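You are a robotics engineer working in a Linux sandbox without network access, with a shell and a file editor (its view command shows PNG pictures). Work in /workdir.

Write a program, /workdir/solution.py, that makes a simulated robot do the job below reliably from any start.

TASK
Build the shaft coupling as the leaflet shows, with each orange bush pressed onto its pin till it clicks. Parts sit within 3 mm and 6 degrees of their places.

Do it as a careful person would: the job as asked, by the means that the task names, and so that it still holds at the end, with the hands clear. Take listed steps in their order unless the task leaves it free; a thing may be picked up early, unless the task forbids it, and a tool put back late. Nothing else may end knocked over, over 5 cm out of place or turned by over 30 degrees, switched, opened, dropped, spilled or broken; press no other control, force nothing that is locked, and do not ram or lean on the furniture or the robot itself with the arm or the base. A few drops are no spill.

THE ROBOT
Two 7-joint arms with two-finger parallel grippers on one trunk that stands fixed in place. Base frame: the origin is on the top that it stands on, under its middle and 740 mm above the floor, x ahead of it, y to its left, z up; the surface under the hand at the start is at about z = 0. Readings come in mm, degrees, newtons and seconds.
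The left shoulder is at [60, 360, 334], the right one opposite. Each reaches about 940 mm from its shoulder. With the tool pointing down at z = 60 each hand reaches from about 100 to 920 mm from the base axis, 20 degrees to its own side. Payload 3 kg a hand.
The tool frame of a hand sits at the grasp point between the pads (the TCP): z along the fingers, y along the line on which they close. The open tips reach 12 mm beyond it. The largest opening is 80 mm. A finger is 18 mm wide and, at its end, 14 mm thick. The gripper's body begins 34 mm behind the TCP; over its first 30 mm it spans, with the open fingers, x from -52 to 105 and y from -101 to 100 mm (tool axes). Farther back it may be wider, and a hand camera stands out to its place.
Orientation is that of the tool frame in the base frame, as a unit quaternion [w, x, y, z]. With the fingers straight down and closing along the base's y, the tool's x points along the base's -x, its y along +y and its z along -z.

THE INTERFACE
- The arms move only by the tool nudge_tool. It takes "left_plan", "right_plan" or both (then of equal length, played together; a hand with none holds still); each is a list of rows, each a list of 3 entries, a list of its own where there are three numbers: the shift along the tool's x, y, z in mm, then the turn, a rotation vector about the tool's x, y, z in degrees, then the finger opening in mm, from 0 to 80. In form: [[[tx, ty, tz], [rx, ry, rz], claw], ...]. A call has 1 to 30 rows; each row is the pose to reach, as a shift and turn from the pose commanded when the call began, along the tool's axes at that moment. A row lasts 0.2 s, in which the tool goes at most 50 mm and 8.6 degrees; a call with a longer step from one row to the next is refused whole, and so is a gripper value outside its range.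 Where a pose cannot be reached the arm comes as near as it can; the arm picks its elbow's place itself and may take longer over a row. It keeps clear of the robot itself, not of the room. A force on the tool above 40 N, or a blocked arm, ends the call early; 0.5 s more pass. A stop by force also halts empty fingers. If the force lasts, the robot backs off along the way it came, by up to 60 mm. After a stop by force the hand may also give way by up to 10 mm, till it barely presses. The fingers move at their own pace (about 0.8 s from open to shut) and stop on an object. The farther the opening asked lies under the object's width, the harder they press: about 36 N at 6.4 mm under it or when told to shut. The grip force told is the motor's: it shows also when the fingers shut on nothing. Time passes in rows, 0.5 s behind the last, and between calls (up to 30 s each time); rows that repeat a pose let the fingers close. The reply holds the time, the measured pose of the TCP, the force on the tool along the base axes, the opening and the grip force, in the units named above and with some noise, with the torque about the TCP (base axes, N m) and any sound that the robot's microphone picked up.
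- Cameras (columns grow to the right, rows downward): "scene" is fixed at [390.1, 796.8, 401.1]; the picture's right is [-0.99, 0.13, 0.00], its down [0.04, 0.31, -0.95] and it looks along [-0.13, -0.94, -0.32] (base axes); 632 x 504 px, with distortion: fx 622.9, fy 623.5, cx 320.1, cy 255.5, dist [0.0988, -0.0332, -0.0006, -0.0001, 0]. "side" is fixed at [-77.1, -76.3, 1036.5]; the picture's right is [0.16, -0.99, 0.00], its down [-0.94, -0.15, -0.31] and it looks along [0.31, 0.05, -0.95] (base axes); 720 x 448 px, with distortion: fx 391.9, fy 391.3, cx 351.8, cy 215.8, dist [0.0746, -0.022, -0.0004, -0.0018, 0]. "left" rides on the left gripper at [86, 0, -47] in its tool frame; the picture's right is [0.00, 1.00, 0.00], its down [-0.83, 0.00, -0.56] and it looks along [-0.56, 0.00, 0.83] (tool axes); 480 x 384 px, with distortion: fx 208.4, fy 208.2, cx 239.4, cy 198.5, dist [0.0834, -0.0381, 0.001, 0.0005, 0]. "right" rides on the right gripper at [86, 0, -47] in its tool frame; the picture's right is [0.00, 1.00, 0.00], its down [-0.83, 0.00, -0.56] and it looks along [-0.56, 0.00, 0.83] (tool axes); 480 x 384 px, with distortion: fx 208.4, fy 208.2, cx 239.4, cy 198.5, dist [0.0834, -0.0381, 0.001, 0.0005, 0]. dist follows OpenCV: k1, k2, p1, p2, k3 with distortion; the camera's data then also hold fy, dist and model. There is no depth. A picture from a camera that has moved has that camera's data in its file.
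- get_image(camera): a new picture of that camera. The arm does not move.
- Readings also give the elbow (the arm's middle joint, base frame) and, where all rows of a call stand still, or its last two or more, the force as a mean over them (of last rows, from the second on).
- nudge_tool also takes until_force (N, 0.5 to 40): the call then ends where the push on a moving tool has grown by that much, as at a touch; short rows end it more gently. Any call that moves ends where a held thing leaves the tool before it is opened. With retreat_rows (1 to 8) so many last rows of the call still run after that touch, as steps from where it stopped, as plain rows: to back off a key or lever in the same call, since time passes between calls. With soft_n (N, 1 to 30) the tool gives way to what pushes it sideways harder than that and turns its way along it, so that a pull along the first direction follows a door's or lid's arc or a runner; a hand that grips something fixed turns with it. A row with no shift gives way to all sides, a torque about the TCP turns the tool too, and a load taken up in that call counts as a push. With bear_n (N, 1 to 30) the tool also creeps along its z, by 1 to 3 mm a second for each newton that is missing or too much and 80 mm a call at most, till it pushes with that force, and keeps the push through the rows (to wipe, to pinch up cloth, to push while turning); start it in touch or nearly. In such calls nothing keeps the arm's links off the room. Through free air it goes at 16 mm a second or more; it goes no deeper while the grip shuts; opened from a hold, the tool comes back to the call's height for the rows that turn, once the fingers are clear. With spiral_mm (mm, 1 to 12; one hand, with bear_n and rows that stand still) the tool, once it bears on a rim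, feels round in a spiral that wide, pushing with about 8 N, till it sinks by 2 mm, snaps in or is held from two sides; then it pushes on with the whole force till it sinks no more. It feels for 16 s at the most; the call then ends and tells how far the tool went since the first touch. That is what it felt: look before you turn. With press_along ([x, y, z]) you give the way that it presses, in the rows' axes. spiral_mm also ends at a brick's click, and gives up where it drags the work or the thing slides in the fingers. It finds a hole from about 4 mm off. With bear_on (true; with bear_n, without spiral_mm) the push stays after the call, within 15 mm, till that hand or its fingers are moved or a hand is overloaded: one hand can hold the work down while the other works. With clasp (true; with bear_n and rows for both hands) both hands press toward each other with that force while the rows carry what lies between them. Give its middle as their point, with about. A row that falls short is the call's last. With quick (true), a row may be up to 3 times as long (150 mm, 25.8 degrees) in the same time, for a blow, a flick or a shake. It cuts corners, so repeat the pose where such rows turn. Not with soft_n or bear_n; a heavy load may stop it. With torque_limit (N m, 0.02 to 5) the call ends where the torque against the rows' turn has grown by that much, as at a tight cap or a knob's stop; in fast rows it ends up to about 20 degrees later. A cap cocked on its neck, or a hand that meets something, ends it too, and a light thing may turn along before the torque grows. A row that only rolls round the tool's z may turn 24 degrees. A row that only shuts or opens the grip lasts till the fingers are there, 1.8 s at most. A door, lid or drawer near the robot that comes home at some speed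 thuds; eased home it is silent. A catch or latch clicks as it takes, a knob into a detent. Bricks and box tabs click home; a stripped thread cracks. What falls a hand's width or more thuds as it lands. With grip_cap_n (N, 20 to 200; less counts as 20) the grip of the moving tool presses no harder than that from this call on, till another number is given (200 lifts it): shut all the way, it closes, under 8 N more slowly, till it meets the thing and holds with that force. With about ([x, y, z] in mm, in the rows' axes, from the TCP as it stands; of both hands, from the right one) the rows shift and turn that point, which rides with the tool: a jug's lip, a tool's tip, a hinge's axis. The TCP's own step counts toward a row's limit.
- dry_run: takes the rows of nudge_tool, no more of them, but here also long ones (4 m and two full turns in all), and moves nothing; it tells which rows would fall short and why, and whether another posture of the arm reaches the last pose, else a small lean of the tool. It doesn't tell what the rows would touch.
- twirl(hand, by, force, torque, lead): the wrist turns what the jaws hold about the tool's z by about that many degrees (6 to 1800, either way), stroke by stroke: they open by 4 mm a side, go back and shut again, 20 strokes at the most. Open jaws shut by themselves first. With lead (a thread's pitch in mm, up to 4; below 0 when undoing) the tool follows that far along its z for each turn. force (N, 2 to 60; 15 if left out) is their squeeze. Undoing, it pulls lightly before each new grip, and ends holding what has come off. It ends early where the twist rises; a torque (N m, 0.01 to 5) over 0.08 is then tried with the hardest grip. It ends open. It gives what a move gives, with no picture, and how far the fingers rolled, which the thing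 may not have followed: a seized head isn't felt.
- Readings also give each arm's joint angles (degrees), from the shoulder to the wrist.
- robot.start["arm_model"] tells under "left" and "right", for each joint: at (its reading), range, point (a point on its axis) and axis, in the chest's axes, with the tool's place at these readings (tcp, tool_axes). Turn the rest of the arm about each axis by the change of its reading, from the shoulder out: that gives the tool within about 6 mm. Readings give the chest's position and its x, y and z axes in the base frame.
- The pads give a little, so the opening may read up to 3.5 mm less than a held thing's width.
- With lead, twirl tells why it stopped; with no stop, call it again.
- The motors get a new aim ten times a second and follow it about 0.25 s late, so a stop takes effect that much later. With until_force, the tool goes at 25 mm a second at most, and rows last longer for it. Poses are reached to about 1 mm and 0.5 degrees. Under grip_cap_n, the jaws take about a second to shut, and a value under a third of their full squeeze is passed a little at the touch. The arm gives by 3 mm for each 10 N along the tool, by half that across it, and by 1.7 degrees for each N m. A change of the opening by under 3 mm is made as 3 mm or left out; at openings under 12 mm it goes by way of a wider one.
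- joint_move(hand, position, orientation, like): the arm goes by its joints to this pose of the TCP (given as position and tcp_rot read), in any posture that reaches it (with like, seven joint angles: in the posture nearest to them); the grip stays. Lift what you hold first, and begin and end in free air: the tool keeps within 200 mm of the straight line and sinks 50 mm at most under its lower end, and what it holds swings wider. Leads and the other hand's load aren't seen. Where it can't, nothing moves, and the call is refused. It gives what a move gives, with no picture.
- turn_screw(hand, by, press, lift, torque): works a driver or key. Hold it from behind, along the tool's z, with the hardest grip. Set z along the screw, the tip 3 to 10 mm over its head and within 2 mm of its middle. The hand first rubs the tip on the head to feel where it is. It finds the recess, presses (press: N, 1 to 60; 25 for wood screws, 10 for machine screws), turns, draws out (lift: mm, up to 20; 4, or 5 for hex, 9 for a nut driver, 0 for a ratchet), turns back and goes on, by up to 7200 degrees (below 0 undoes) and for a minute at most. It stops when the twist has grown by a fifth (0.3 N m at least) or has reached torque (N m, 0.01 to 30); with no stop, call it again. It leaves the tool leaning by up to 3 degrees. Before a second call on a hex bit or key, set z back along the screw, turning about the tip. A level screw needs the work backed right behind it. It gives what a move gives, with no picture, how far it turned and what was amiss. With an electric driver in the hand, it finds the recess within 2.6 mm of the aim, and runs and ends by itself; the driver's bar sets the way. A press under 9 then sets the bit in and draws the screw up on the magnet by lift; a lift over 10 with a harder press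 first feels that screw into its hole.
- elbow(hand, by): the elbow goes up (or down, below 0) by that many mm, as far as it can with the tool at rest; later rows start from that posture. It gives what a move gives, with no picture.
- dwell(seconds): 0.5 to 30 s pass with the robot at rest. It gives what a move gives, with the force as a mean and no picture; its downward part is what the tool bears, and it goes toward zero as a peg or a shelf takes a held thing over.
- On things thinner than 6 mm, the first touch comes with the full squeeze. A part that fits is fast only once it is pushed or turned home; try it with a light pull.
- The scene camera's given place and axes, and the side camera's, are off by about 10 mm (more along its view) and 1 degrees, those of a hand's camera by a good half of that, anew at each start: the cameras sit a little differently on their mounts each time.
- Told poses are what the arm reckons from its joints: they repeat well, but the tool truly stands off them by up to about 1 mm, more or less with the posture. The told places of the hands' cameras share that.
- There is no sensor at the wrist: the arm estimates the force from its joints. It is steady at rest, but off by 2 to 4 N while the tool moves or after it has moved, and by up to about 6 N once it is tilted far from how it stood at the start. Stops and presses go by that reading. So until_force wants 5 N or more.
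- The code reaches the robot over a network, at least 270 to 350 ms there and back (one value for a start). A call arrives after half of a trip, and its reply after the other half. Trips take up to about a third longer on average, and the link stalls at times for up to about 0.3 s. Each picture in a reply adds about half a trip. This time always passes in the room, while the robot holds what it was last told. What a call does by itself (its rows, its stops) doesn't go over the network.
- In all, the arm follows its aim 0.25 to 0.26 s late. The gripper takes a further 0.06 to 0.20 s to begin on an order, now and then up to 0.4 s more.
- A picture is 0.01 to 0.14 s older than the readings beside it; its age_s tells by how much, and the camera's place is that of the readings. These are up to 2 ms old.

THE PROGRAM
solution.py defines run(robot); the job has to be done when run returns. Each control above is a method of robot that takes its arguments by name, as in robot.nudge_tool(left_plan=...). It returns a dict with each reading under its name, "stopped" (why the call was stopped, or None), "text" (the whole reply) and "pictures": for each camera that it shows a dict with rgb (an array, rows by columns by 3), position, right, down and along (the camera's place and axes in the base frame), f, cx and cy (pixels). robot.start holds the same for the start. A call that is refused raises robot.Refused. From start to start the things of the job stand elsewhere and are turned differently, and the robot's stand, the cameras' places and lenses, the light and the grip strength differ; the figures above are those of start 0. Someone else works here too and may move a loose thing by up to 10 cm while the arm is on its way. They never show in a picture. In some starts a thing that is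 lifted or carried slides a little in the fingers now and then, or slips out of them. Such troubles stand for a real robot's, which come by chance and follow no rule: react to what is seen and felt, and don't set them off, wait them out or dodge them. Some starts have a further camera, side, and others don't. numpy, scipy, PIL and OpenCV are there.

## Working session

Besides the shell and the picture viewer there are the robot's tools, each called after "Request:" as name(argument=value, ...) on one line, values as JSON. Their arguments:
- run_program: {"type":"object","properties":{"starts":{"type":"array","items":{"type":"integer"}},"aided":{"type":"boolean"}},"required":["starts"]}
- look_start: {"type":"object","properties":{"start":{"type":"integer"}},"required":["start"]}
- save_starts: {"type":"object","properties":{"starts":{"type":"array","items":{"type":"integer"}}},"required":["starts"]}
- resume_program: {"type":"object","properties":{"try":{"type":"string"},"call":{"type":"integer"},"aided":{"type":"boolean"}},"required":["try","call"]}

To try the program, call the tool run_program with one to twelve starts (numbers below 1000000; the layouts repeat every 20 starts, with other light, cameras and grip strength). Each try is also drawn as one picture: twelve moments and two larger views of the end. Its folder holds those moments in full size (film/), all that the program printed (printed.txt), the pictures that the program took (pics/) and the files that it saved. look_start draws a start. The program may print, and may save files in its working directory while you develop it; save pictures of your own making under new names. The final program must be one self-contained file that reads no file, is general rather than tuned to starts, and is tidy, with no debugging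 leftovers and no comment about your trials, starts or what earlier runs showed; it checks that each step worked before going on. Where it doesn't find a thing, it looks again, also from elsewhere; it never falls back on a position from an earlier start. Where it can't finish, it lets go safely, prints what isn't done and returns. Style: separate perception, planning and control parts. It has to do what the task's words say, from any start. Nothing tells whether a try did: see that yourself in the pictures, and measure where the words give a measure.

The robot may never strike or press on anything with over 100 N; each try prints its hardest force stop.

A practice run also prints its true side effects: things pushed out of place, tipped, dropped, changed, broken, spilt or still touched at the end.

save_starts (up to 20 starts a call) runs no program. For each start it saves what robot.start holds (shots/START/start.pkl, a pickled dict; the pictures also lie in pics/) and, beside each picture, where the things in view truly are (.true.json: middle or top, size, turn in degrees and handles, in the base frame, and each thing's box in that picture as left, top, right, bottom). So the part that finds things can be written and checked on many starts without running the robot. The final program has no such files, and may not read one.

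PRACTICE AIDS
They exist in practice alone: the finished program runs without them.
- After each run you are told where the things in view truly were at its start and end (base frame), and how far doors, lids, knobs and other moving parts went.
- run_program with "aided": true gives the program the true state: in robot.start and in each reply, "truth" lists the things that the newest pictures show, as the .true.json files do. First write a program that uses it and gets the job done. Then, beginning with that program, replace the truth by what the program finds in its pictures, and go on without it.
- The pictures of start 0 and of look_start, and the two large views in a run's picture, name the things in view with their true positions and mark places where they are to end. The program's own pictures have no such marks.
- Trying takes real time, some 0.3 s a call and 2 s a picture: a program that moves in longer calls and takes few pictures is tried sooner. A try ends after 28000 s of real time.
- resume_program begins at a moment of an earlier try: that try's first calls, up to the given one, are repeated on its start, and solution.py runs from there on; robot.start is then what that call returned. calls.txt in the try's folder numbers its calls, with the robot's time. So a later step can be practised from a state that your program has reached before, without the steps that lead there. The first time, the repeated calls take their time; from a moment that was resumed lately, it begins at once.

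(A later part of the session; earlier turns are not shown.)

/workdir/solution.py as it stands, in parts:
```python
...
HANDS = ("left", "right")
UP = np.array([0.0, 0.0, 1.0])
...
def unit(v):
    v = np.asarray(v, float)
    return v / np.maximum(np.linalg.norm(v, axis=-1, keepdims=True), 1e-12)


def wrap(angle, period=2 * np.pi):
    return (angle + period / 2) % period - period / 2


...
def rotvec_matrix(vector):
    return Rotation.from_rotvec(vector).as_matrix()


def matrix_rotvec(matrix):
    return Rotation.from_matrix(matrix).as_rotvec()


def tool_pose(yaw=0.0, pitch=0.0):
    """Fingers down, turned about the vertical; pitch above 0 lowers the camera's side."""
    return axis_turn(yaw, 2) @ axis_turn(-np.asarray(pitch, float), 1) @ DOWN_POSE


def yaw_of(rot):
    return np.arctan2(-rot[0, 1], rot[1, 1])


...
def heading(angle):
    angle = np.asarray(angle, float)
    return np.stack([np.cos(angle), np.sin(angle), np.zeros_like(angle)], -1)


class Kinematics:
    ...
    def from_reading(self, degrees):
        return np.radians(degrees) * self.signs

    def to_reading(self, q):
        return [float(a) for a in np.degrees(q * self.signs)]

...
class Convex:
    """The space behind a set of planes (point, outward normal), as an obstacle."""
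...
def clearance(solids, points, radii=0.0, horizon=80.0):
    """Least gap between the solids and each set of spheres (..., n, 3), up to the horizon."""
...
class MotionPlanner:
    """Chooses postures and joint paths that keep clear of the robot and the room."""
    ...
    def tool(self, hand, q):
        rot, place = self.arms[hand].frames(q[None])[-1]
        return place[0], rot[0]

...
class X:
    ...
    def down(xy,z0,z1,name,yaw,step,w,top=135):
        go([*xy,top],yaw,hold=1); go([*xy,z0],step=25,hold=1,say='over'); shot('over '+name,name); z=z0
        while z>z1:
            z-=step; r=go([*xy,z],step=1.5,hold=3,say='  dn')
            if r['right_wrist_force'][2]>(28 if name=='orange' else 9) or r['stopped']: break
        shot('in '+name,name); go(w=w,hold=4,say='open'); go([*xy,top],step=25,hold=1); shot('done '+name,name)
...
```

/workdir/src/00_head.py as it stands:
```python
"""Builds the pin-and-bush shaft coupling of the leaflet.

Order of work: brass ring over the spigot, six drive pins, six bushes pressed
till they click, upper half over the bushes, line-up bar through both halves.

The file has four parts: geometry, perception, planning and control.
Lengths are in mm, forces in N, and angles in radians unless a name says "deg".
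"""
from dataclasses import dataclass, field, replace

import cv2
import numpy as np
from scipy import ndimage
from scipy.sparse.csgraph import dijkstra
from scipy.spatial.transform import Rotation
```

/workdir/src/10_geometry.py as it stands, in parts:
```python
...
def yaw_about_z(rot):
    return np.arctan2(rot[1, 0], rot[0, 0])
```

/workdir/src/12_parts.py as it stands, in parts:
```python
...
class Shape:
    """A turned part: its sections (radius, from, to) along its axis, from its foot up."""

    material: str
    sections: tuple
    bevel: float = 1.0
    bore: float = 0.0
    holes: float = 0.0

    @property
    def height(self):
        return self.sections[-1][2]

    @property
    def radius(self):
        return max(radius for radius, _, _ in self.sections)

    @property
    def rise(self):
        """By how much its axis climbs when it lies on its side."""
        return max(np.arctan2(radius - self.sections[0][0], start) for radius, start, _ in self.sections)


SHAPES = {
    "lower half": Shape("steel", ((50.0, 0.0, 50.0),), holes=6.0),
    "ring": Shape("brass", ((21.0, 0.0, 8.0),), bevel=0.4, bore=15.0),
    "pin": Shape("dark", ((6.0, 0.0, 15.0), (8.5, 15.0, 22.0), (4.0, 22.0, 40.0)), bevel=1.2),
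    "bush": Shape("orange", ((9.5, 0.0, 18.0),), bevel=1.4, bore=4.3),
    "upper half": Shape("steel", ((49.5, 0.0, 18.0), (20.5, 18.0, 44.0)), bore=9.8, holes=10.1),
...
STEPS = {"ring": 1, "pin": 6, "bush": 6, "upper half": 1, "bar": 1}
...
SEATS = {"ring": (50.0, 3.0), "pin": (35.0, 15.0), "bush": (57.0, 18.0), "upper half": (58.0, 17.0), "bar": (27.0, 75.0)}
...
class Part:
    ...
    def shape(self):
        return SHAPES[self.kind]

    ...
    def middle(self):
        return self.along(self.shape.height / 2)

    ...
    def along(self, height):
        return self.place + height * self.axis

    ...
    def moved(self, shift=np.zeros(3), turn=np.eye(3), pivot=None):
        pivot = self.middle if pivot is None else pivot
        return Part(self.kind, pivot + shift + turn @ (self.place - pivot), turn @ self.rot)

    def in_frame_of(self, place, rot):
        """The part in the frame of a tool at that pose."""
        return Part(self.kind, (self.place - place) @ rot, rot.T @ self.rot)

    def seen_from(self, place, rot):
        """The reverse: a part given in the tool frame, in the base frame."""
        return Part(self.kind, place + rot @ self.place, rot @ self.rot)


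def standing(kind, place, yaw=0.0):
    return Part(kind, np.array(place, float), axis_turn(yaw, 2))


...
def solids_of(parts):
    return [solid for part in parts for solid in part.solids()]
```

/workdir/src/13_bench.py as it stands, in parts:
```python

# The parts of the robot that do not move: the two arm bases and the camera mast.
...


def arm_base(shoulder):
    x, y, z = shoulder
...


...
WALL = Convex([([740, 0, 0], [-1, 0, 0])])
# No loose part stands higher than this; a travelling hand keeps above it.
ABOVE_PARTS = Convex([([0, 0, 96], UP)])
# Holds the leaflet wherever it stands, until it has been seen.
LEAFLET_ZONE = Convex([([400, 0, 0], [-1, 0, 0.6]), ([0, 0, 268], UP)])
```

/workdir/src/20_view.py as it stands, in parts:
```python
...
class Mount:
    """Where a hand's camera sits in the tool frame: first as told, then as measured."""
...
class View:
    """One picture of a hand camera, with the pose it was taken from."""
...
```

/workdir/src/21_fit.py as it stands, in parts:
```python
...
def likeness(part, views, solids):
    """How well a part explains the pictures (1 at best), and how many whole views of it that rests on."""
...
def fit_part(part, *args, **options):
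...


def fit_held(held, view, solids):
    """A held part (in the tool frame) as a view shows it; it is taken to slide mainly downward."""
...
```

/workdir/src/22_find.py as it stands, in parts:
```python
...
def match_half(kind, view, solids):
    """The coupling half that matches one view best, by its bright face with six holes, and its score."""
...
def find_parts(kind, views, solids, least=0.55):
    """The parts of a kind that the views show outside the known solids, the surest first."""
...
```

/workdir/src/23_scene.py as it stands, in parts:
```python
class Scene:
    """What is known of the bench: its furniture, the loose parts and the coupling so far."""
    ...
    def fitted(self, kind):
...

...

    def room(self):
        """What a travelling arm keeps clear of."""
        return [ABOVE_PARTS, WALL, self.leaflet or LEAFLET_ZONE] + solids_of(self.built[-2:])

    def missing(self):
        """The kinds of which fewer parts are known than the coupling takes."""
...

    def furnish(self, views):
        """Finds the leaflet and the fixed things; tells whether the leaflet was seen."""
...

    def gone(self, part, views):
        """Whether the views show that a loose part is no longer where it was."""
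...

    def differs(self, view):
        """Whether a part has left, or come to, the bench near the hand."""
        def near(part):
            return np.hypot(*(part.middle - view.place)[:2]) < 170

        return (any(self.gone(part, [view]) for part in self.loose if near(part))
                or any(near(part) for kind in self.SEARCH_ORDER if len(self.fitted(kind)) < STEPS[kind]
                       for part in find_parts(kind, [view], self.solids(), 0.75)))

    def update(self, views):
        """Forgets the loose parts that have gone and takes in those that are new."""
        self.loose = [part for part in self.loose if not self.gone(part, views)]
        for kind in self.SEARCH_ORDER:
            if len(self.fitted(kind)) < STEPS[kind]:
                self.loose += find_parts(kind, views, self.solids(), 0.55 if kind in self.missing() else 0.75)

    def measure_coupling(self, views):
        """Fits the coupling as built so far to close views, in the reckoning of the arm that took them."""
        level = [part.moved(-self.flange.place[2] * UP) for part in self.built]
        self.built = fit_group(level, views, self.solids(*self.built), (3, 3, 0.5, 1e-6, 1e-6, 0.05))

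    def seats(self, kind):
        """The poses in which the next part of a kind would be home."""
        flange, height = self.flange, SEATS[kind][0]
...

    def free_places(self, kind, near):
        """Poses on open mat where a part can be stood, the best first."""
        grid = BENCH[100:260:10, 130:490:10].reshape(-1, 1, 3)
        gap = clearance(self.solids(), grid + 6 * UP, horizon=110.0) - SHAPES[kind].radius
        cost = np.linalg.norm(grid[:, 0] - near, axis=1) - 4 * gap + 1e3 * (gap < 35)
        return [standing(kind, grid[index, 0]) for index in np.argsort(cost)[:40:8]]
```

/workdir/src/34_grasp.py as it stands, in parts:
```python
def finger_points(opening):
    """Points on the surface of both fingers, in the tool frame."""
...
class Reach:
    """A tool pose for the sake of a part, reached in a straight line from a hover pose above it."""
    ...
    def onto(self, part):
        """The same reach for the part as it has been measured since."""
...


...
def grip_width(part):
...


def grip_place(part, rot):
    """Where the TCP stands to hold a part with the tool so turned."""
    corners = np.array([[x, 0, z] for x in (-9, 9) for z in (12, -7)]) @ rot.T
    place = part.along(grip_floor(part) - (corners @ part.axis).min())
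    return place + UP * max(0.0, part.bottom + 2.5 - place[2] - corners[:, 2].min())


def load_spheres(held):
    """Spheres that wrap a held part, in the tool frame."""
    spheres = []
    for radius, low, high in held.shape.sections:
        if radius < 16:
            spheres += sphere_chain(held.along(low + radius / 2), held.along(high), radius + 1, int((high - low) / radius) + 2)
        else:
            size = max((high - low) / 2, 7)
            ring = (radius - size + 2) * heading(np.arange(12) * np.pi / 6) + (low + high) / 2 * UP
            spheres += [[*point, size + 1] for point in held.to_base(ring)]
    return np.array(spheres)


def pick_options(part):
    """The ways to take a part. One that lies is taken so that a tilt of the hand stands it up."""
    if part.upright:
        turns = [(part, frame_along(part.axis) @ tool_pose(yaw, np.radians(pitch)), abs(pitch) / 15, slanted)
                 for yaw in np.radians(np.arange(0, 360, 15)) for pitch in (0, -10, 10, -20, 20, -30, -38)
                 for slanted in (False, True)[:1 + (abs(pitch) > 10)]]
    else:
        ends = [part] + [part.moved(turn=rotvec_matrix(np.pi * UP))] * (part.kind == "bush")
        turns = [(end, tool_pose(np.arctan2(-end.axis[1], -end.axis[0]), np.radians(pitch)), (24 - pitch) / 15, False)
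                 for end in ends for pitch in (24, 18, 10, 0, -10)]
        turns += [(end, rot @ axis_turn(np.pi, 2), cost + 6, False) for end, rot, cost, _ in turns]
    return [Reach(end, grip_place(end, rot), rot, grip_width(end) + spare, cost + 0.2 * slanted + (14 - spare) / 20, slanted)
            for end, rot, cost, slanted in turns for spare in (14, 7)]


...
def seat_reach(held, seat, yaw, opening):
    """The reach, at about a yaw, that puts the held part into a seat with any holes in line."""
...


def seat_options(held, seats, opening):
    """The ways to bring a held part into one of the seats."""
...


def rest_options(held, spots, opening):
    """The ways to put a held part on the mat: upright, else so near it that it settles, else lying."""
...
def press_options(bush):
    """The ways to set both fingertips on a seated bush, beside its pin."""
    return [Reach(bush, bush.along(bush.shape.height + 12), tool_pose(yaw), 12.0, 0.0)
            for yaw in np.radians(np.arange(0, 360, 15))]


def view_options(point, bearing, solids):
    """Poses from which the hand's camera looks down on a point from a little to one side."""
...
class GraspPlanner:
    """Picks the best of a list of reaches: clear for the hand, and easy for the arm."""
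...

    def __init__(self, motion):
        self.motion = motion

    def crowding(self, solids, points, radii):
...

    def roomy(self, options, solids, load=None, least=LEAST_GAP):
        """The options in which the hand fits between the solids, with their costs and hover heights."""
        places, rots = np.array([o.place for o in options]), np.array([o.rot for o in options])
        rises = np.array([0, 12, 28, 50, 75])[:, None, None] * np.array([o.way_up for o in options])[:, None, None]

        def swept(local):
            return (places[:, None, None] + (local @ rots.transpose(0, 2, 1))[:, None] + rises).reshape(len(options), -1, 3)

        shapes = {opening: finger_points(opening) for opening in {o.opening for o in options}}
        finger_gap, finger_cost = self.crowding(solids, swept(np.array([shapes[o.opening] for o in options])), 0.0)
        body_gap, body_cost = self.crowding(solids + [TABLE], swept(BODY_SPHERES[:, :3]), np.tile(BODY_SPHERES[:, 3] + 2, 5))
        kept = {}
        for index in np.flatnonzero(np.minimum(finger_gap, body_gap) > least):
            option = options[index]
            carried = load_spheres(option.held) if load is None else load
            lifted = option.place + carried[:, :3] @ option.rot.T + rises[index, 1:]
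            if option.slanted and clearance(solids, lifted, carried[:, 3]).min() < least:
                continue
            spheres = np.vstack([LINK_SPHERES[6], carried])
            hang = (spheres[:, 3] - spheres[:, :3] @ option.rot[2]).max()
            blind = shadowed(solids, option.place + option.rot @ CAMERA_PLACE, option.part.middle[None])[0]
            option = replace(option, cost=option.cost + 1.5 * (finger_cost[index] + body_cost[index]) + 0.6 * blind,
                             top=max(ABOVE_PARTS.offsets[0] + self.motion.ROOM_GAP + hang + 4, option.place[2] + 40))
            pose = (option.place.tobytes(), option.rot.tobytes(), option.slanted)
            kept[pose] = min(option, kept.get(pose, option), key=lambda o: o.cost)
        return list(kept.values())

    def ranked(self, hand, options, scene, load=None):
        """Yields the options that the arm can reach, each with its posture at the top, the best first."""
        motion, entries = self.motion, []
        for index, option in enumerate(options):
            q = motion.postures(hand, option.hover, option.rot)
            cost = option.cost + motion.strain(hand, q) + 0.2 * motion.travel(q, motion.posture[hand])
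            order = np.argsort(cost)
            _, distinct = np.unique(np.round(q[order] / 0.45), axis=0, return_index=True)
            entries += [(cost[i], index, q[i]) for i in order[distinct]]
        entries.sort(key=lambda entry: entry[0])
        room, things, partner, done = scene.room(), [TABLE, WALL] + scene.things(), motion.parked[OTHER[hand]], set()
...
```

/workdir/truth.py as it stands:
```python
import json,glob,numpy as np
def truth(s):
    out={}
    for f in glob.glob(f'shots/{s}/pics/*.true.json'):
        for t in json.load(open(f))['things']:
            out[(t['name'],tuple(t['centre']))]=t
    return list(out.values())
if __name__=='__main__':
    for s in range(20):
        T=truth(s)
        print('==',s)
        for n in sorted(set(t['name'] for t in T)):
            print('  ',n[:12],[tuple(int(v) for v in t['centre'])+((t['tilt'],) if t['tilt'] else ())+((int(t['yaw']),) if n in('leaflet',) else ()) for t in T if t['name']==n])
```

```bash
cd /workdir; python - <<'E'
from truth import *
print([t for t in truth(18) if t['tilt']])
s=open('src/00_head.py').read()
s=s.replace("from dataclasses import dataclass, field, replace\n","import heapq\nfrom dataclasses import dataclass, field, replace\nfrom itertools import islice\n")
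open('src/00_head.py','w').write(s)

s=open('src/13_bench.py').read()
s=s.replace('''ABOVE_PARTS = Convex([([0, 0, 96], UP)])''','''PARTS_HEIGHT = 96.0''')
open('src/13_bench.py','w').write(s)

s=open('src/12_parts.py').read()
s=s.replace('''    @property
    def bottom(self):
        """The height of its lowest point."""
        lean = np.hypot(*self.axis[:2])
        return min(self.along(end)[2] - radius * lean for radius, *ends in self.shape.sections for end in ends)
''','''    @property
    def heights(self):
        """The heights of its lowest and its highest point."""
        lean = np.hypot(*self.axis[:2])
        rims = [self.along(end)[2] + side * radius * lean for radius, *ends in self.shape.sections for end in ends for side in (-1, 1)]
        return min(rims), max(rims)
''')
open('src/12_parts.py','w').write(s)

s=open('src/34_grasp.py').read()
s=s.replace("part.bottom","part.heights[0]")
s=s.replace('''    def __init__(self, motion):
        self.motion = motion
''','''    def __init__(self, motion, scene):
        self.motion, self.scene = motion, scene
''')
s=s.replace('''    def roomy(self, options, solids, load=None, least=LEAST_GAP):
        """The options in which the hand fits between the solids, with their costs and hover heights."""
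''','''    def roomy(self, options, load=None, without=(), least=LEAST_GAP):
        """The options in which the hand fits between the things, with their costs and hover heights."""
        solids = self.scene.solids(*without)
''')
s=s.replace("ABOVE_PARTS.offsets[0]","self.scene.ceiling()")
s=s.replace("def ranked(self, hand, options, scene, load=None):","def ranked(self, hand, options, load=None):")
s=s.replace("motion, entries = self.motion, []","motion, scene, entries = self.motion, self.scene, []")
s=s.replace("tool_pose(yaw), 12.0, 0.0)","tool_pose(yaw), 10.5, 0.0)")
open('src/34_grasp.py','w').write(s)

s=open('src/23_scene.py').read()
s=s.replace('''    def room(self):
        """What a travelling arm keeps clear of."""
        return [ABOVE_PARTS, WALL, self.leaflet or LEAFLET_ZONE] + solids_of(self.built[-2:])
''','''    def ceiling(self):
        return max([PARTS_HEIGHT] + [part.heights[1] for part in self.built + self.loose])

    def room(self):
        """What a travelling arm keeps clear of."""
        return [Convex([(self.ceiling() * UP, UP)]), WALL, self.leaflet or LEAFLET_ZONE]

    def to_do(self):
        """How many parts of each kind are still to be fitted, in the order of the leaflet."""
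        return {kind: count - len(self.fitted(kind)) for kind, count in STEPS.items() if len(self.fitted(kind)) < count}

    def near(self, place, radius):
        """The loose parts within a radius of a place, the nearest first."""
        distances = {part: np.hypot(*(part.middle - place)[:2]) for part in self.loose}
        return sorted((part for part in self.loose if distances[part] < radius), key=distances.get)
''')
a=s.index("    def differs"); b=s.index("    def measure_coupling")
s=s[:a]+'''    def differs(self, view):
        """Whether a part has left, or come to, the bench near the hand."""
        return (any(self.gone(part, [view]) for part in self.near(view.place, 150))
                or any(np.hypot(*(part.middle - view.place)[:2]) < 150
                       for kind in self.to_do() for part in find_parts(kind, [view], self.solids(), 0.75)))

    def update(self, views):
        """Forgets the loose parts that have gone and takes in those that are new."""
        self.loose = [part for part in self.loose if not self.gone(part, views)]
        for kind in self.SEARCH_ORDER:
            if kind in self.to_do():
                self.loose += find_parts(kind, views, self.solids(), 0.55 if kind in self.missing() else 0.75)

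    def refine(self, view):
        """Corrects the places of the loose parts under the hand from a close view."""
        for part in self.near(view.place, 110):
            others = self.solids(part)
            found = fit_part(part, [view], others)
            score, weight = likeness(found, [view], others)
            if score > 0.7 and weight > 0.7:
                part.place, part.rot = found.place, found.rot

'''+s[b:]
a=s.index("    def free_places")
s=s[:a]+'''    def measure_seat(self, seat, views):
        """A seat as close views show it: on the coupling, and there on the part that guides the next one."""
        self.measure_coupling(views)
        guides = self.fitted({"bush": "pin", "bar": "upper half"}.get(seat.kind))
        if guides:
            guide = min(guides, key=lambda part: np.linalg.norm(part.place - seat.place))
            guide.place = fit_part(guide, views, self.solids(guide), (1, 1, 1e-4, 1e-6, 1e-6, 0.03), (2, 2)).place
        return min(self.seats(seat.kind), key=lambda other: np.linalg.norm(other.place - seat.place))

    def free_places(self, kind, near):
        """Spots of open mat where a part can be put down, the best first."""
        grid = BENCH[120:260:10, 170:450:10].reshape(-1, 1, 3)
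        gap = clearance(self.solids(), grid + 6 * UP, horizon=120.0) - SHAPES[kind].radius
        cost = np.linalg.norm(grid[:, 0] - near, axis=1) - 5 * gap + 1e3 * (gap < 35)
        return list(grid[np.argsort(cost)[:60:10], 0])
'''
open('src/23_scene.py','w').write(s)
E
cat > src/40_arm.py <<'E'

# =============================================================================
# Control
# =============================================================================


class Setback(Exception):
    """A step did not work. The job looks again and goes on from what it then finds."""


class Slip(Setback):
    """The part has left the hand."""


class Arm:
    """One arm with its gripper and camera: its readings, the pose it was last told and what it holds."""

    MAX_ROWS, MAX_TURN = 30, np.radians(8)

    def __init__(self, robot, hand, motion):
        self.robot, self.hand, self.motion = robot, hand, motion
        self.held, self.clicked = None, False
        self.read(robot.start)
        self.aim, self.aim_rot, self.opening = self.place, self.rot, self.width
        self.mount = Mount(robot.start["pictures"][hand], self.place, self.rot)

    @property
    def load(self):
        return None if self.held is None else load_spheres(self.held)

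    @property
    def carried(self):
        """The held part in the base frame."""
        return self.held.seen_from(self.place, self.rot)

    def read(self, reply):
        w, x, y, z = reply[self.hand + "_tcp_rot"]
        self.rot = Rotation.from_quat([x, y, z, w]).as_matrix()
        self.place = np.array(reply[self.hand + "_position"], float)
        self.width = reply[self.hand + "_width"]
        self.motion.posture[self.hand] = self.motion.arms[self.hand].from_reading(reply[self.hand + "_joint angles"])
        heard = [line for line in reply.get("text", "").splitlines() if line.startswith("heard")]
        self.clicked |= any("snap" in line or "click" in line for line in heard)

    def follow_up(self, reply, place, rot):
        """Takes in the reply to a move to a pose; tells whether the move ran to its end."""
        self.read(reply)
        stop = reply["stopped"] or ""
        ended = not stop and "out of reach" not in reply["text"]
        if ended:
            self.aim, self.aim_rot = place, rot
        elif "row's line" in stop:
            way = unit(place - self.aim)
            self.aim = self.aim + way * ((self.place - self.aim) @ way)
        else:
            self.aim, self.aim_rot = self.place, self.rot
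        if self.held is not None and ("left the tool" in stop or self.width < self.held_width - 3):
            kind, self.held = self.held.kind, None
            raise Slip(f"a {kind} slipped out of the hand")
        return ended

    def rows(self, place, rot, opening, count):
        shift = (place - self.aim) @ self.aim_rot
        turn = np.degrees(matrix_rotvec(self.aim_rot.T @ rot))
        return [[(share * shift).tolist(), (share * turn).tolist(), float(opening)] for share in np.arange(1, count + 1) / count]

    def move(self, place=None, rot=None, step=25.0, rest=1, **options):
        """Moves in a straight line, by a step (mm) a row; tells whether it went all the way."""
        place, rot = self.aim if place is None else place, self.aim_rot if rot is None else rot
        turn = matrix_rotvec(self.aim_rot.T @ rot)
        count = int(max(np.linalg.norm(place - self.aim) / step, np.linalg.norm(turn) / self.MAX_TURN)) + 1
        if count + rest > self.MAX_ROWS:
            return (self.move((self.aim + place) / 2, self.aim_rot @ rotvec_matrix(turn / 2), step, 0, **options)
                    and self.move(place, rot, step, rest, **options))
        rows = self.rows(place, rot, self.opening, count)
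        return self.follow_up(self.robot.nudge_tool(**{self.hand + "_plan": rows + rows[-1:] * rest}, **options), place, rot)

    def glide(self, place, rot=None, **options):
        """Moves through free air, where any touch or stop is a setback."""
        if not self.move(place, rot, **options):
            raise Setback("the hand did not get where it was sent")
        if np.linalg.norm(self.place - self.aim) > 2.5:
            self.aim, self.aim_rot = self.place, self.rot

    def lower(self, height, force, step=1.5):
        """Goes straight down to a height or till it pushes with a force; returns how far short it ends."""
        self.move(np.array([*self.aim[:2], height]), step=step, rest=2, until_force=force)
        return self.place[2] - height

    def feel_for_hole(self, radius, force):
        """Bears down lightly and circles till the held part sinks in."""
        rows = self.rows(self.aim, self.aim_rot, self.opening, 3)
        reply = self.robot.nudge_tool(**{self.hand + "_plan": rows}, bear_n=force, spiral_mm=radius,
                                      press_along=(-self.aim_rot[2]).tolist())
        self.follow_up(reply, self.aim, self.aim_rot)
        self.aim = self.place

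    def set_fingers(self, opening):
        if opening != self.opening:
            self.opening = opening
            self.move(rest=3)

    def grip(self, held):
        """Shuts the fingers on a part; tells whether they hold something of its width."""
        self.set_fingers(0.0)
        if not -3.5 < self.width - grip_width(held.seen_from(self.place, self.rot)) < 2:
            return False
        self.held, self.held_width = held, self.width
        return True

    def release(self, opening):
        """Takes the push off the held part and lets go of it."""
        if np.linalg.norm(self.place - self.aim) > 1:
            self.move(self.place, step=2.0)
        self.held = None
        self.set_fingers(opening)

    def can_reach(self, place):
        rows = self.rows(place, self.aim_rot, self.opening, 4)
        return "fall short" not in self.robot.dry_run(**{self.hand + "_plan": rows})["text"]

    def swing(self, posture):
        """Goes to a posture by the joints; tells whether it got there."""
        place, rot = self.motion.tool(self.hand, posture)
        x, y, z, w = Rotation.from_matrix(rot).as_quat().tolist()
        try:
            reply = self.robot.joint_move(hand=self.hand, position=place.tolist(), orientation=[w, x, y, z],
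                                          like=self.motion.arms[self.hand].to_reading(posture))
        except self.robot.Refused:
            return False
        return self.follow_up(reply, place, rot)

    def look(self):
        picture = self.robot.get_image(camera=self.hand)["pictures"][self.hand]
        return View(picture, self.mount, self.place, self.width)


class Rig:
    """Both arms at the bench. One works while the other is parked."""

    def __init__(self, robot):
        self.motion = MotionPlanner(robot.start)
        self.scene = Scene(self.motion.fixed)
        self.planner = GraspPlanner(self.motion, self.scene)
        self.arms = {hand: Arm(robot, hand, self.motion) for hand in HANDS}
        self.arm, self.reach = self.arms["left"], None

    def travel(self, arm, posture):
        """Takes an arm to a posture by a clear path; tells whether it got there."""
        if np.abs(self.motion.posture[arm.hand] - posture).max() < np.radians(0.5):
            return True
        for _ in range(3):
            path = self.motion.path(arm.hand, posture, self.scene.room(), arm.load)
            if path is not None and all(arm.swing(q) for q in path):
                return True
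        return False

    def park(self, arm):
        near = np.abs(self.motion.posture[arm.hand] - self.motion.parked[arm.hand]).max() < np.radians(8)
        return near or self.travel(arm, self.motion.parked[arm.hand])

    def choices(self, options, hands=HANDS):
        """The options that one of the hands can reach, the best first. A hand with a load is the only choice."""
        hands = hands if self.arm.held is None else [self.arm.hand]
        return heapq.merge(*(self.planner.ranked(hand, options, self.arm.load) for hand in hands), key=lambda reach: reach.cost)

    def go_over(self, options, hands=HANDS):
        """Brings a hand to the hover pose of the best option that works and returns that, or None."""
        for reach in islice(self.choices(options, hands), 10):
            if not self.park(self.arms[OTHER[reach.hand]]):
                continue
            self.arm, self.reach = self.arms[reach.hand], None
            if self.travel(self.arm, reach.posture) and (reach.part is None or self.arm.can_reach(reach.place)):
                self.reach = reach
                return reach
        return None

    def rise(self):
        """Takes the working hand back up the way it came down."""
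        arm, reach = self.arm, self.reach
        if reach is not None and arm.aim[2] < reach.top - 2:
            arm.move(arm.aim + (reach.top - arm.aim[2]) * reach.way_up, step=15.0)
            arm.aim = arm.place if np.linalg.norm(arm.place - arm.aim) > 2.5 else arm.aim
E
cat > src/41_survey.py <<'E'


class Surveyor:
    """Takes the hands' cameras round the bench and keeps the scene up to date."""

    # Places (x, y, z) and yaws (deg) from which the left hand surveys its side; the right one mirrors them.
    ROUND = ((420, 420, 230, 0), (500, 340, 260, 70), (280, 400, 230, 0), (170, 160, 230, -60),
             (260, 40, 230, -30), (420, 170, 230, 0))
    SEARCH_POINTS = [np.array([x, y, 0.0]) for x in (110, 300, 480, 600) for y in (-500, -300, -120, 120, 300, 500)]

    def __init__(self, rig):
        self.rig, self.scene = rig, rig.scene

    def view_from(self, options, hands=HANDS):
        """A list with the view from the best of the options; empty if none can be reached."""
        if self.rig.go_over(options, hands) is None:
            return []
        self.rig.arm.set_fingers(20.0)
        return [self.rig.arm.look()]

    def survey(self):
        """Finds the lower half, calibrates both cameras on it, and then finds all else."""
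        for arm in self.rig.arms.values():
            arm.opening = 20.0
            arm.move(np.array([min(arm.place[0], 520), arm.place[1], max(arm.place[2], 345)]), rest=3)
        first = min(HANDS, key=lambda hand: abs(self.rig.arms[hand].place[1]))
        views = {hand: [view for pose in self.ROUND for view in self.view_from(self.poses_about(hand, *pose), [hand])]
                 for hand in (first, OTHER[first])}
        matches = {hand: [(view, *match_half("lower half", view, self.scene.solids())) for view in views[hand]] for hand in HANDS}
        _, score, flange = max(matches["left"] + matches["right"], key=lambda match: match[1], default=(None, 0, None))
        if score < 0.8:
            raise Setback("the lower half was not found")
        self.scene.built = [standing(flange.kind, [*flange.place[:2], 0], yaw_about_z(flange.rot))]
        for hand in (OTHER[first], first):
            self.calibrate(hand, matches[hand])
        views = views["left"] + views["right"]
        self.scene.furnish(views)
        self.scene.update(views)

    @staticmethod
    def poses_about(hand, x, y, z, yaw):
        side = SIDE[hand]
        return [Reach(None, np.array([x, side * y, z + lift]), tool_pose(np.radians(side * yaw + turn), np.radians(-30)),
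                      20.0, abs(turn) / 10 + lift / 20, top=z + lift) for turn in (0, -20, 20) for lift in (0.0, 40.0)]

    def calibrate(self, hand, matches):
        """Turns the hand above the lower half, which shows where its camera sits."""
        flange, arm = self.scene.flange, self.rig.arms[hand]
        over = flange.place + 190 * UP
        views = self.view_from([Reach(None, over, tool_pose(yaw), 20.0, 0.0, top=over[2]) for yaw in np.radians(np.arange(-90, 91, 30))], [hand])
        if not views:
            raise Setback("the lower half is out of reach")
        yaw, wrist = yaw_of(arm.rot), self.rig.motion.posture[hand][6]
        for turn in np.radians([-100, 0, 100]):
            arm.glide(flange.place + 125 * UP, tool_pose(yaw + wrist - turn - SIDE[hand] * np.radians(18)), rest=2)
            views.append(arm.look())
        arm.glide(over)
        close = [(view, *match_half("lower half", view, self.scene.robot_solids)) for view in views[::-1]]
        sightings = [(view, own, 0.05 if view in views[1:] else 0.5) for view, score, own in close + matches
                     if score > 0.8 and np.linalg.norm(own.place - flange.place) < 25]
        if sum(slack < 0.1 for _, _, slack in sightings) < 2:
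            raise Setback("the lower half does not show clearly from close by")
        self.scene.built = [calibrate(arm.mount, sightings)]

    def look_around(self, point, sides=3):
        """Looks at a place on the bench from several sides and takes in what has changed there."""
        start = np.arctan2(-point[1], 300 - point[0]) + self.rig.motion.random.uniform(-0.5, 0.5)
        bearings = start + 2 * np.pi * np.arange(sides) / sides
        self.scene.update([view for bearing in bearings for view in self.view_from(view_options(point, bearing, self.scene.solids()))])

    def search(self, kind, near):
        """Looks for a missing part, ever farther from a place; tells whether it was found."""
        for point in [near] + sorted(self.SEARCH_POINTS, key=lambda point: np.linalg.norm(point - near)):
            if kind not in self.scene.missing():
                break
            if clearance([self.scene.leaflet or LEAFLET_ZONE], point[None] * [1, 1, 0]) > -20:
                self.look_around(point, 3 if point is near else 2)
        return kind not in self.scene.missing()
E
cat > src/42_handle.py <<'E'


class Handler:
    """Takes single parts, seats them and puts them down, checking each move by eye and by touch."""

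    TOUCH, ENTRY_PUSH, CLICK_PUSH, FINGER_PUSH = 8.0, 11.0, 24.0, 30.0

    def __init__(self, rig):
        self.rig, self.scene, self.planner = rig, rig.scene, rig.planner

    def ways_to_take(self, part, least=GraspPlanner.LEAST_GAP):
        return self.planner.roomy(pick_options(part), without=[part], least=least)

    def take(self, part, options, wary):
        """Picks a loose part up. If wary, any change on the bench near it is a setback."""
        reach = self.rig.go_over(options)
        if reach is None:
            raise Setback(f"the hand could not be brought over a {part.kind}")
        arm, scene = self.rig.arm, self.scene
        arm.set_fingers(reach.opening)
        views = [arm.look()]
        if scene.gone(part, views) or (wary and scene.differs(views[0])):
            raise Setback(f"the bench has changed near a {part.kind}")
        found = fit_part(reach.part, views, scene.solids(part))
        scene.refine(views[0])
        reach = reach.onto(found)
        if not self.planner.roomy([reach], without=[part], least=0.0):
            raise Setback(f"a {part.kind} has less room than it seemed")
        tips = reach.place[2] + (finger_points(reach.opening) @ reach.rot[2]).min()
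        above = (found.heights[1] + 8 - tips) * reach.way_up
        for offset, step in ((above, 5.0), (0.0, 2.5)):
            if np.linalg.norm((arm.aim - reach.place - (arm.aim[2] - reach.place[2]) * reach.way_up)) > 1:
                arm.glide(reach.place + (arm.aim[2] - reach.place[2]) * reach.way_up, reach.rot)
            arm.glide(reach.place + offset, reach.rot, step=step, until_force=self.TOUCH)
            views.append(arm.look())
            found = fit_part(found, views, scene.solids(part), RESTING if found.upright else FREE)
            if likeness(found, views[-2:], scene.solids(part))[0] < 0.4:
                raise Setback(f"a {part.kind} is not where it seemed")
            reach = reach.onto(found)
        if not arm.grip(between_pads(found.in_frame_of(views[-1].place, views[-1].rot))):
            arm.set_fingers(reach.opening)
            raise Setback(f"the fingers missed a {part.kind}")
        scene.loose.remove(part)
        self.rig.rise()

    def look_with_load(self):
        """A view with a part in the hand; corrects where that part sits between the fingers."""
        arm = self.rig.arm
        view = arm.look()
        held, score = fit_held(arm.held, view, self.scene.solids())
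        if score > 0.4:
            arm.held = held
        view.in_the_way += arm.held.seen_from(view.place, view.rot).solids()
        return view

    def line_up(self, reach, height):
        """Brings the held part's foot to a height above its seat, and right over it."""
        arm = self.rig.arm
        arm.glide(reach.place + height * UP, reach.rot, step=5.0, until_force=self.TOUCH)
        for _ in range(2):
            miss = (reach.part.place - arm.carried.place) * [1, 1, 0]
            if np.abs(miss).max() > 0.6:
                arm.glide(arm.aim + miss)

    def seat(self):
        """Brings the held part into a seat and lets go; tells whether the hand had room for that."""
        arm, scene, kind = self.rig.arm, self.scene, self.rig.arm.held.kind
        opening, depth = max(arm.width + 7, 16.0), SEATS[kind][1]
        reach = self.rig.go_over(self.planner.roomy(seat_options(arm.held, scene.seats(kind), opening), arm.load, least=0.5))
        if reach is None:
            return False
        if arm.held.shape.holes:
            arm.glide(reach.hover + 60 * heading(yaw_of(reach.rot)))
        views = [self.look_with_load()]
        if arm.held.shape.holes:
            arm.glide(reach.hover)
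        arm.clicked = False
        for attempt in range(3):
            for height in (depth + 7, depth + 4):
                if height < depth + 5:
                    views = views[:1] + [self.look_with_load()]
                reach = seat_reach(arm.held, scene.measure_seat(reach.part, views), yaw_of(reach.rot), opening)
                self.line_up(reach, height)
            if self.push_in(reach, depth, feel=attempt > 0):
                break
            arm.move(arm.aim + (reach.place[2] + depth + 7 - arm.aim[2]) * UP, step=3.0)
        else:
            raise Setback(f"a {kind} does not go into its seat")
        if kind == "bush" and not arm.clicked:
            arm.lower(reach.place[2] - 8, self.CLICK_PUSH, step=1.0)
        arm.release(opening)
        self.rig.rise()
        self.confirm(reach.part)
        if kind == "bush":
            self.make_click(scene.built[-1])
        return True

    def push_in(self, reach, depth, feel):
        """Lowers the held part into its seat, if need be feeling for it; tells whether it went in."""
        arm, home = self.rig.arm, reach.place[2]
        slack = depth / 2 if arm.held.kind == "bush" else min(depth / 2, 3.5)
        arm.lower(home - 2.5, self.ENTRY_PUSH)
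        if arm.place[2] - home > slack and feel:
            arm.feel_for_hole(3.0, self.ENTRY_PUSH)
        return arm.place[2] - home <= slack

    def confirm(self, seat):
        """Checks by eye that a part is in its seat, and counts it as fitted."""
        view, solids = self.rig.arm.look(), self.scene.solids()
        found = fit_part(seat, [view], solids, (1.5, 1.5, 1e-4, 1e-6, 1e-6, 0.03))
        if likeness(found, [view], solids)[0] < 0.3 or np.linalg.norm(found.place - seat.place) > 2.5:
            raise Setback(f"a {seat.kind} did not stay in its seat")
        self.scene.built.append(found)

    def make_click(self, bush):
        """Presses a bush with the fingertips, unless it has been heard to click."""
        for _ in range(2):
            if self.rig.arm.clicked:
                return
            reach = self.rig.go_over(self.planner.roomy(press_options(bush), without=self.scene.built), [self.rig.arm.hand])
            if reach is not None:
                arm = self.rig.arm
                arm.set_fingers(reach.opening)
                arm.glide(reach.place + 14 * UP, step=5.0, until_force=self.TOUCH)
                arm.lower(reach.place[2] - 12, self.FINGER_PUSH, step=1.0)
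                self.rig.rise()

    def put_down(self):
        """Puts the held part on a free spot of the mat, upright if it can be."""
        arm, scene = self.rig.arm, self.scene
        spots = scene.free_places(arm.held.kind, arm.place * [1, 1, 0])
        reach = self.rig.go_over(self.planner.roomy(rest_options(arm.held, spots, max(arm.width + 10, 20.0)), arm.load))
        if reach is None:
            raise Setback(f"there is no place to put a {arm.held.kind} down")
        self.look_with_load()
        floor = arm.place[2] - arm.carried.heights[0]
        arm.glide(np.array([*arm.aim[:2], floor + 8]), step=5.0, until_force=self.TOUCH)
        arm.lower(floor - 2, 5.0, step=1.0)
        arm.release(reach.opening)
        self.rig.rise()
        return reach.part.middle
E
cat > src/43_job.py <<'E'


class Job:
    """Works through the leaflet's steps and recovers from setbacks."""

    MAX_SETBACKS = 25

    def __init__(self, robot):
        self.rig = Rig(robot)
        self.scene, self.surveyor, self.handler = self.rig.scene, Surveyor(self.rig), Handler(self.rig)
        self.wary, self.failures = True, {}

    def build(self):
        self.surveyor.survey()
        setbacks = 0
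        while self.scene.to_do() and setbacks < self.MAX_SETBACKS:
            try:
                if not self.advance(next(iter(self.scene.to_do()))):
                    return
                self.wary = True
            except Setback as setback:
                print(f"Setback: {setback}.")
                setbacks += 1
                self.wary = False
                self.recover()

    def advance(self, kind):
        """Fits the next part of a kind, or makes the way free for that; tells whether it could go on."""
        if not any(part.kind == kind for part in self.scene.loose):
            return self.surveyor.search(kind, self.scene.flange.place) or any(part.kind == kind for part in self.scene.loose)
        part, options = self.choose(kind)
        if part is None:
            return False
        self.failures[part] = self.failures.get(part, 0) + 1
        self.handler.take(part, options, self.wary)
        if not (part.kind == kind and part.upright and self.handler.seat()):
            self.surveyor.look_around(self.handler.put_down(), 2)
        return True

    def choose(self, kind):
        """The part to take next and the ways to do so: one of the kind, or else one that is in its way."""
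        wanted = {part: self.handler.ways_to_take(part) for part in self.scene.loose if part.kind == kind}
        order = sorted(wanted, key=lambda part: min([o.cost for o in wanted[part]], default=9) + 3 * self.failures.get(part, 0)
                       + 0.3 * (np.sign(part.place[1]) != SIDE[self.rig.arm.hand]))
        for part in order:
            inside = [other for other in self.scene.near(part.middle, part.shape.bore) if other is not part]
            if not inside and next(self.rig.choices(wanted[part]), None):
                return part, wanted[part]
        for least in (GraspPlanner.LEAST_GAP, 0.3):
            for part in [other for part in order for other in self.scene.near(part.middle, 130) if least < 1 or other not in wanted]:
                options = self.handler.ways_to_take(part, least)
                if next(self.rig.choices(options), None):
                    return part, options
        return None, []

    def recover(self):
        """Brings the hand up and empty, and looks at the place where things went wrong."""
        for _ in range(3):
            places = [self.rig.arm.place]
            try:
                self.rig.rise()
                if self.rig.arm.held is not None:
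                    places.append(self.handler.put_down())
                for place in places[::-1]:
                    self.surveyor.look_around(place * [1, 1, 0])
                return
            except Setback as setback:
                print(f"Setback: {setback}.")

    def withdraw(self):
        self.rig.rise()
        for arm in (self.rig.arm, self.rig.arms[OTHER[self.rig.arm.hand]]):
            self.rig.park(arm)


def run(robot):
    job = Job(robot)
    try:
        job.build()
    except Setback as setback:
        print(f"Stopped: {setback}.")
    job.withdraw()
    to_do = job.scene.to_do()
    print("Not fitted: " + ", ".join(f"{count} x {kind}" for kind, count in to_do.items()) if to_do else "The coupling is built.")
E
python - <<'E'
s=open('/workdir/src/34_grasp.py').read()
s=s.replace('''def load_spheres(held):''','''def between_pads(held):
    """A part in the tool frame as the shutting fingers leave it: in the middle, its axis along the pads."""
    axis = unit(held.axis * [1, 0, 1])
    turned = held.moved(turn=rotvec_matrix(np.cross(held.axis, axis)), pivot=held.along(-held.place @ held.axis))
    return turned.moved(-turned.place * [0, 1, 0])


def load_spheres(held):''')
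s=s.replace("ends = [part] + [part.moved(turn=rotvec_matrix(np.pi * UP))]","ends = [part.moved()] + [part.moved(turn=rotvec_matrix(np.pi * UP))]")
s=s.replace("turns = [(part, frame_along","turns = [(part.moved(), frame_along")
open('/workdir/src/34_grasp.py','w').write(s)
E
cat > devtail.py <<'E'


# ---- dev harness (not part of the final program) ----
import pickle, sys, time, traceback, copy
_real_run = run
def run(robot):
    LOG = open('log.txt', 'w', buffering=1); V = []; S = dict(n=0, truth=None, t=0, job=None); t0 = time.time()
    np.set_printoptions(precision=1, suppress=True, linewidth=200)
    def who():
        f, out = sys._getframe(2), []
        while f:
            if f.f_code.co_name in ('take','seat','push_in','confirm','make_click','put_down','look_around','calibrate','survey','park','rise','line_up','recover','search','look_with_load','release','grip','rake','inspect'): out.append(f.f_code.co_name)
            f = f.f_back
        return '<'.join(out[:2])
    def say(*a): print(*a, file=LOG)
    class Proxy:
        start, Refused = robot.start, robot.Refused
        def __getattr__(self, name):
            def call(**k):
                S['n'] += 1
                try: r = getattr(robot, name)(**k)
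                except robot.Refused as e: say(S['n'], name, who(), 'REFUSED', e); raise
                h = k.get('hand') or k.get('camera') or ('left' if 'left_plan' in k else 'right')
                ex = [l for l in r['text'].split('\n') if not l.startswith(('time_s','left_','right_','chest','left joints','right joints','stops so far','taken'))]
                if name == 'get_image': S['pic'] = r['pictures'][h]; S['truth'] = r.get('truth'); say(S['n'], 'look', h[0], who(), 'view', len(V))
                elif name == 'dry_run':
                    if 'fall short' in r['text']: say(S['n'], 'dry', ex)
                else:
                    A = S['job'].rig.arms[h]
                    goal = k['position'] if 'position' in k else A.aim + A.aim_rot @ k[h + '_plan'][-1][0]
                    q = np.array(r[h + '_joint angles'])
                    say(S['n'], 'jm' if 'like' in k else 'go', h[0], who(), 't%.0f' % r['time_s'], np.array(goal), 'err', np.array(r[h + '_position']) - goal, 'F', r[h + '_wrist_force'], 'w', r[h + '_width'],
                        ('q %s dq %.0f' % (q.round().astype(int), np.abs(q - k['like']).max())) if 'like' in k else '', [e[:150] for e in ex] or '')
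                return r
            return call
    NAME = {'ring':'brass','bush':'orange','upper half':'upper','bar':'line','pin':'drive','lower half':'lower'}
    def err(p):
        T = [t for t in S['truth'] or [] if t['name'].startswith(NAME[p.kind])]
        if not T: return '%s %s' % (p.kind, p.middle)
        t = min(T, key=lambda t: np.linalg.norm(np.array(t['centre']) - p.middle))
        return '%s %s off %s tilt %.0f/%s%s' % (p.kind, p.middle, p.middle - t['centre'], np.degrees(np.arccos(np.clip(p.axis[2], -1, 1))), t['tilt'], ' yaw %.1f' % wrap(np.degrees(yaw_about_z(p.rot)) - t['yaw'], 30) if p.shape.holes else '')
    def after(cls, name, fn):
        old = getattr(cls, name)
        def new(self, *a, **k):
            r = old(self, *a, **k); fn(self, r, *a); return r
        setattr(cls, name, new)
    pk = lambda p: p and (p.kind, p.place.copy(), p.rot.copy())
    def looked(arm, v):
        sc = S['job'].scene
        V.append(dict(n=S['n'], hand=arm.hand, who=who(), pic={k: (cv2.imencode('.png', x)[1] if k == 'rgb' else x) for k, x in S['pic'].items()}, place=arm.place, rot=arm.rot, width=arm.width, truth=S['truth'], held=pk(arm.held),
                      built=[pk(p) for p in sc.built], loose=[pk(p) for p in sc.loose], furniture=[(type(s).__name__, vars(s)) for s in sc.furniture], leaflet=sc.leaflet and vars(sc.leaflet)))
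    after(Arm, 'look', looked)
    after(Arm, 'grip', lambda a, r, h: say('   GRIP', r, 'held', h.place, h.axis * 57.3, err(h.seen_from(a.place, a.rot))))
    after(Handler, 'look_with_load', lambda s, r: say('   HELD', s.rig.arm.held.place, s.rig.arm.held.axis * 57.3, err(s.rig.arm.carried)))
    after(Scene, 'measure_seat', lambda s, r, *a: say('   SEAT', r.place, err(s.flange)))
    after(Handler, 'confirm', lambda s, r, *a: say('   DONE', err(s.scene.built[-1]), 'from seat', s.scene.built[-1].place - a[0].place, 'click', s.rig.arm.clicked, 'real %.0f' % (time.time() - t0)))
    after(Scene, 'update', lambda s, r, *a: say('   SCENE', [(p.kind, *p.middle.round().astype(int).tolist()) for p in s.loose], 'missing', s.missing()))
    after(Rig, 'go_over', lambda s, r, *a: say('   REACH', r and (r.part and r.part.kind, r.hand, r.place, 'yaw %.0f tilt %.0f cost %.1f' % (np.degrees(yaw_of(r.rot)), np.degrees(np.arccos(min(1, -r.rot[2, 2]))), r.cost), r.opening, r.slanted)) if r is None or r.part else None)
    old = Setback.__init__
    Setback.__init__ = lambda s, m: (old(s, m), say('!!! SETBACK', m))[0]
    oi = Job.__init__
    def init(s, r): S['job'] = s; oi(s, r)
    Job.__init__ = init
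    try: _real_run(Proxy())
    except Exception: say(traceback.format_exc()); print(traceback.format_exc()[-900:])
    finally:
        pickle.dump(dict(views=V, mounts={h: vars(a.mount) for h, a in S['job'].rig.arms.items()}), open('views.pkl', 'wb'))
        print('calls', S['n'], 'views', len(V), 'real %.0f s' % (time.time() - t0), 'cpu %.0f' % time.process_time())
E
cat > mk.sh <<'E'
#!/bin/bash
# mk.sh [final]
cd /workdir; cat src/*.py > solution.py; [ "$1" = final ] || cat devtail.py >> solution.py; python -c "import ast;ast.parse(open('solution.py').read())" && wc -l solution.py
E
chmod +x mk.sh; ./mk.sh
```

```text
[{'name': 'drive pin', 'centre': [416.0, 211.0, 9.0], 'size': [17.0, 17.0, 40.0], 'yaw': 0.0, 'tilt': 80, 'foot_top_z': [-4.0, 22.0]}]
1977 solution.py
```

Request:
run_program(starts=[21], aided=true)

```text
start 21: the program ran to its end; ended at 1018 s after 429 calls; force stops 0; side effects: none; picture: runs/012_start21/film.png
truly, at the start (base frame, mm): brass distance ring middle [489.0, -12.0, 4.0], turned -47.0 degrees; drive pin middle [432.0, -18.0, 20.0], turned -9.0 degrees; drive pin middle [442.0, 161.0, 20.0], turned 118.0 degrees; drive pin middle [441.0, 77.0, 20.0], turned -122.0 degrees; drive pin middle [582.0, 373.0, 20.0], turned -63.0 degrees; drive pin middle [511.0, 146.0, 20.0], turned -176.0 degrees; drive pin middle [405.0, 271.0, 20.0], turned 82.0 degrees; upper coupling half middle [442.0, -311.0, 22.0], turned -144.0 degrees; line-up bar middle [361.0, 166.0, 47.0], turned 19.0 degrees; orange bush middle [360.0, -176.0, 9.0], turned -102.0 degrees; orange bush middle [235.0, 153.0, 9.0], turned 47.0 degrees; orange bush middle [242.0, -84.0, 9.0], turned 55.0 degrees; orange bush middle [136.0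, 41.0, 9.0], turned -52.0 degrees; orange bush middle [217.0, 27.0, 9.0], turned 122.0 degrees; orange bush middle [283.0, -78.0, 9.0], turned -111.0 degrees; leaflet middle [646.0, 96.0, 133.0], turned -89.0 degrees
truly, at the end (base frame, mm): brass distance ring middle [329.0, 59.0, 54.0], turned 13.0 degrees; drive pin middle [299.0, 41.0, 55.0], turned -159.0 degrees; drive pin middle [360.0, 77.0, 55.0], turned -30.0 degrees; drive pin middle [330.0, 24.0, 55.0], turned -136.0 degrees; drive pin middle [360.0, 42.0, 55.0], turned -152.0 degrees; drive pin middle [329.0, 94.0, 55.0], turned -105.0 degrees; drive pin middle [299.0, 76.0, 55.0], turned 143.0 degrees; upper coupling half middle [329.0, 59.0, 80.0], turned -149.0 degrees; line-up bar middle [329.0, 59.0, 74.0], turned -21.0 degrees; orange bush middle [299.0, 76.0, 66.0], turned -146.0 degrees; orange bush middle [329.0, 94.0, 66.0], turned 152.0 degrees; orange bush middle [330.0, 24.0, 66.0], turned 84.0 degrees; orange bush middle [360.0, 42.0, 66.0], turned 68.0 degrees; orange bush middle [299.0, 41.0, 66.0], turned 107.0 degrees; orange bush middle [360.0, 77.0, 66.0], turned 179.0 degrees; brown box lid flap middle [265.0, -904.0, 2.0], turned to 0.0 degrees (shut 90.0, open 0.0)
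truly, parts that move: brown box lid flap turns from 90 (shut) to 0 (open) degrees: 0 at the start, 0 to 0 on the way, 0 at the end
Setback: a bar slipped out of the hand.
The coupling is built.
calls 429 views 120 real 1189 s cpu 229
```

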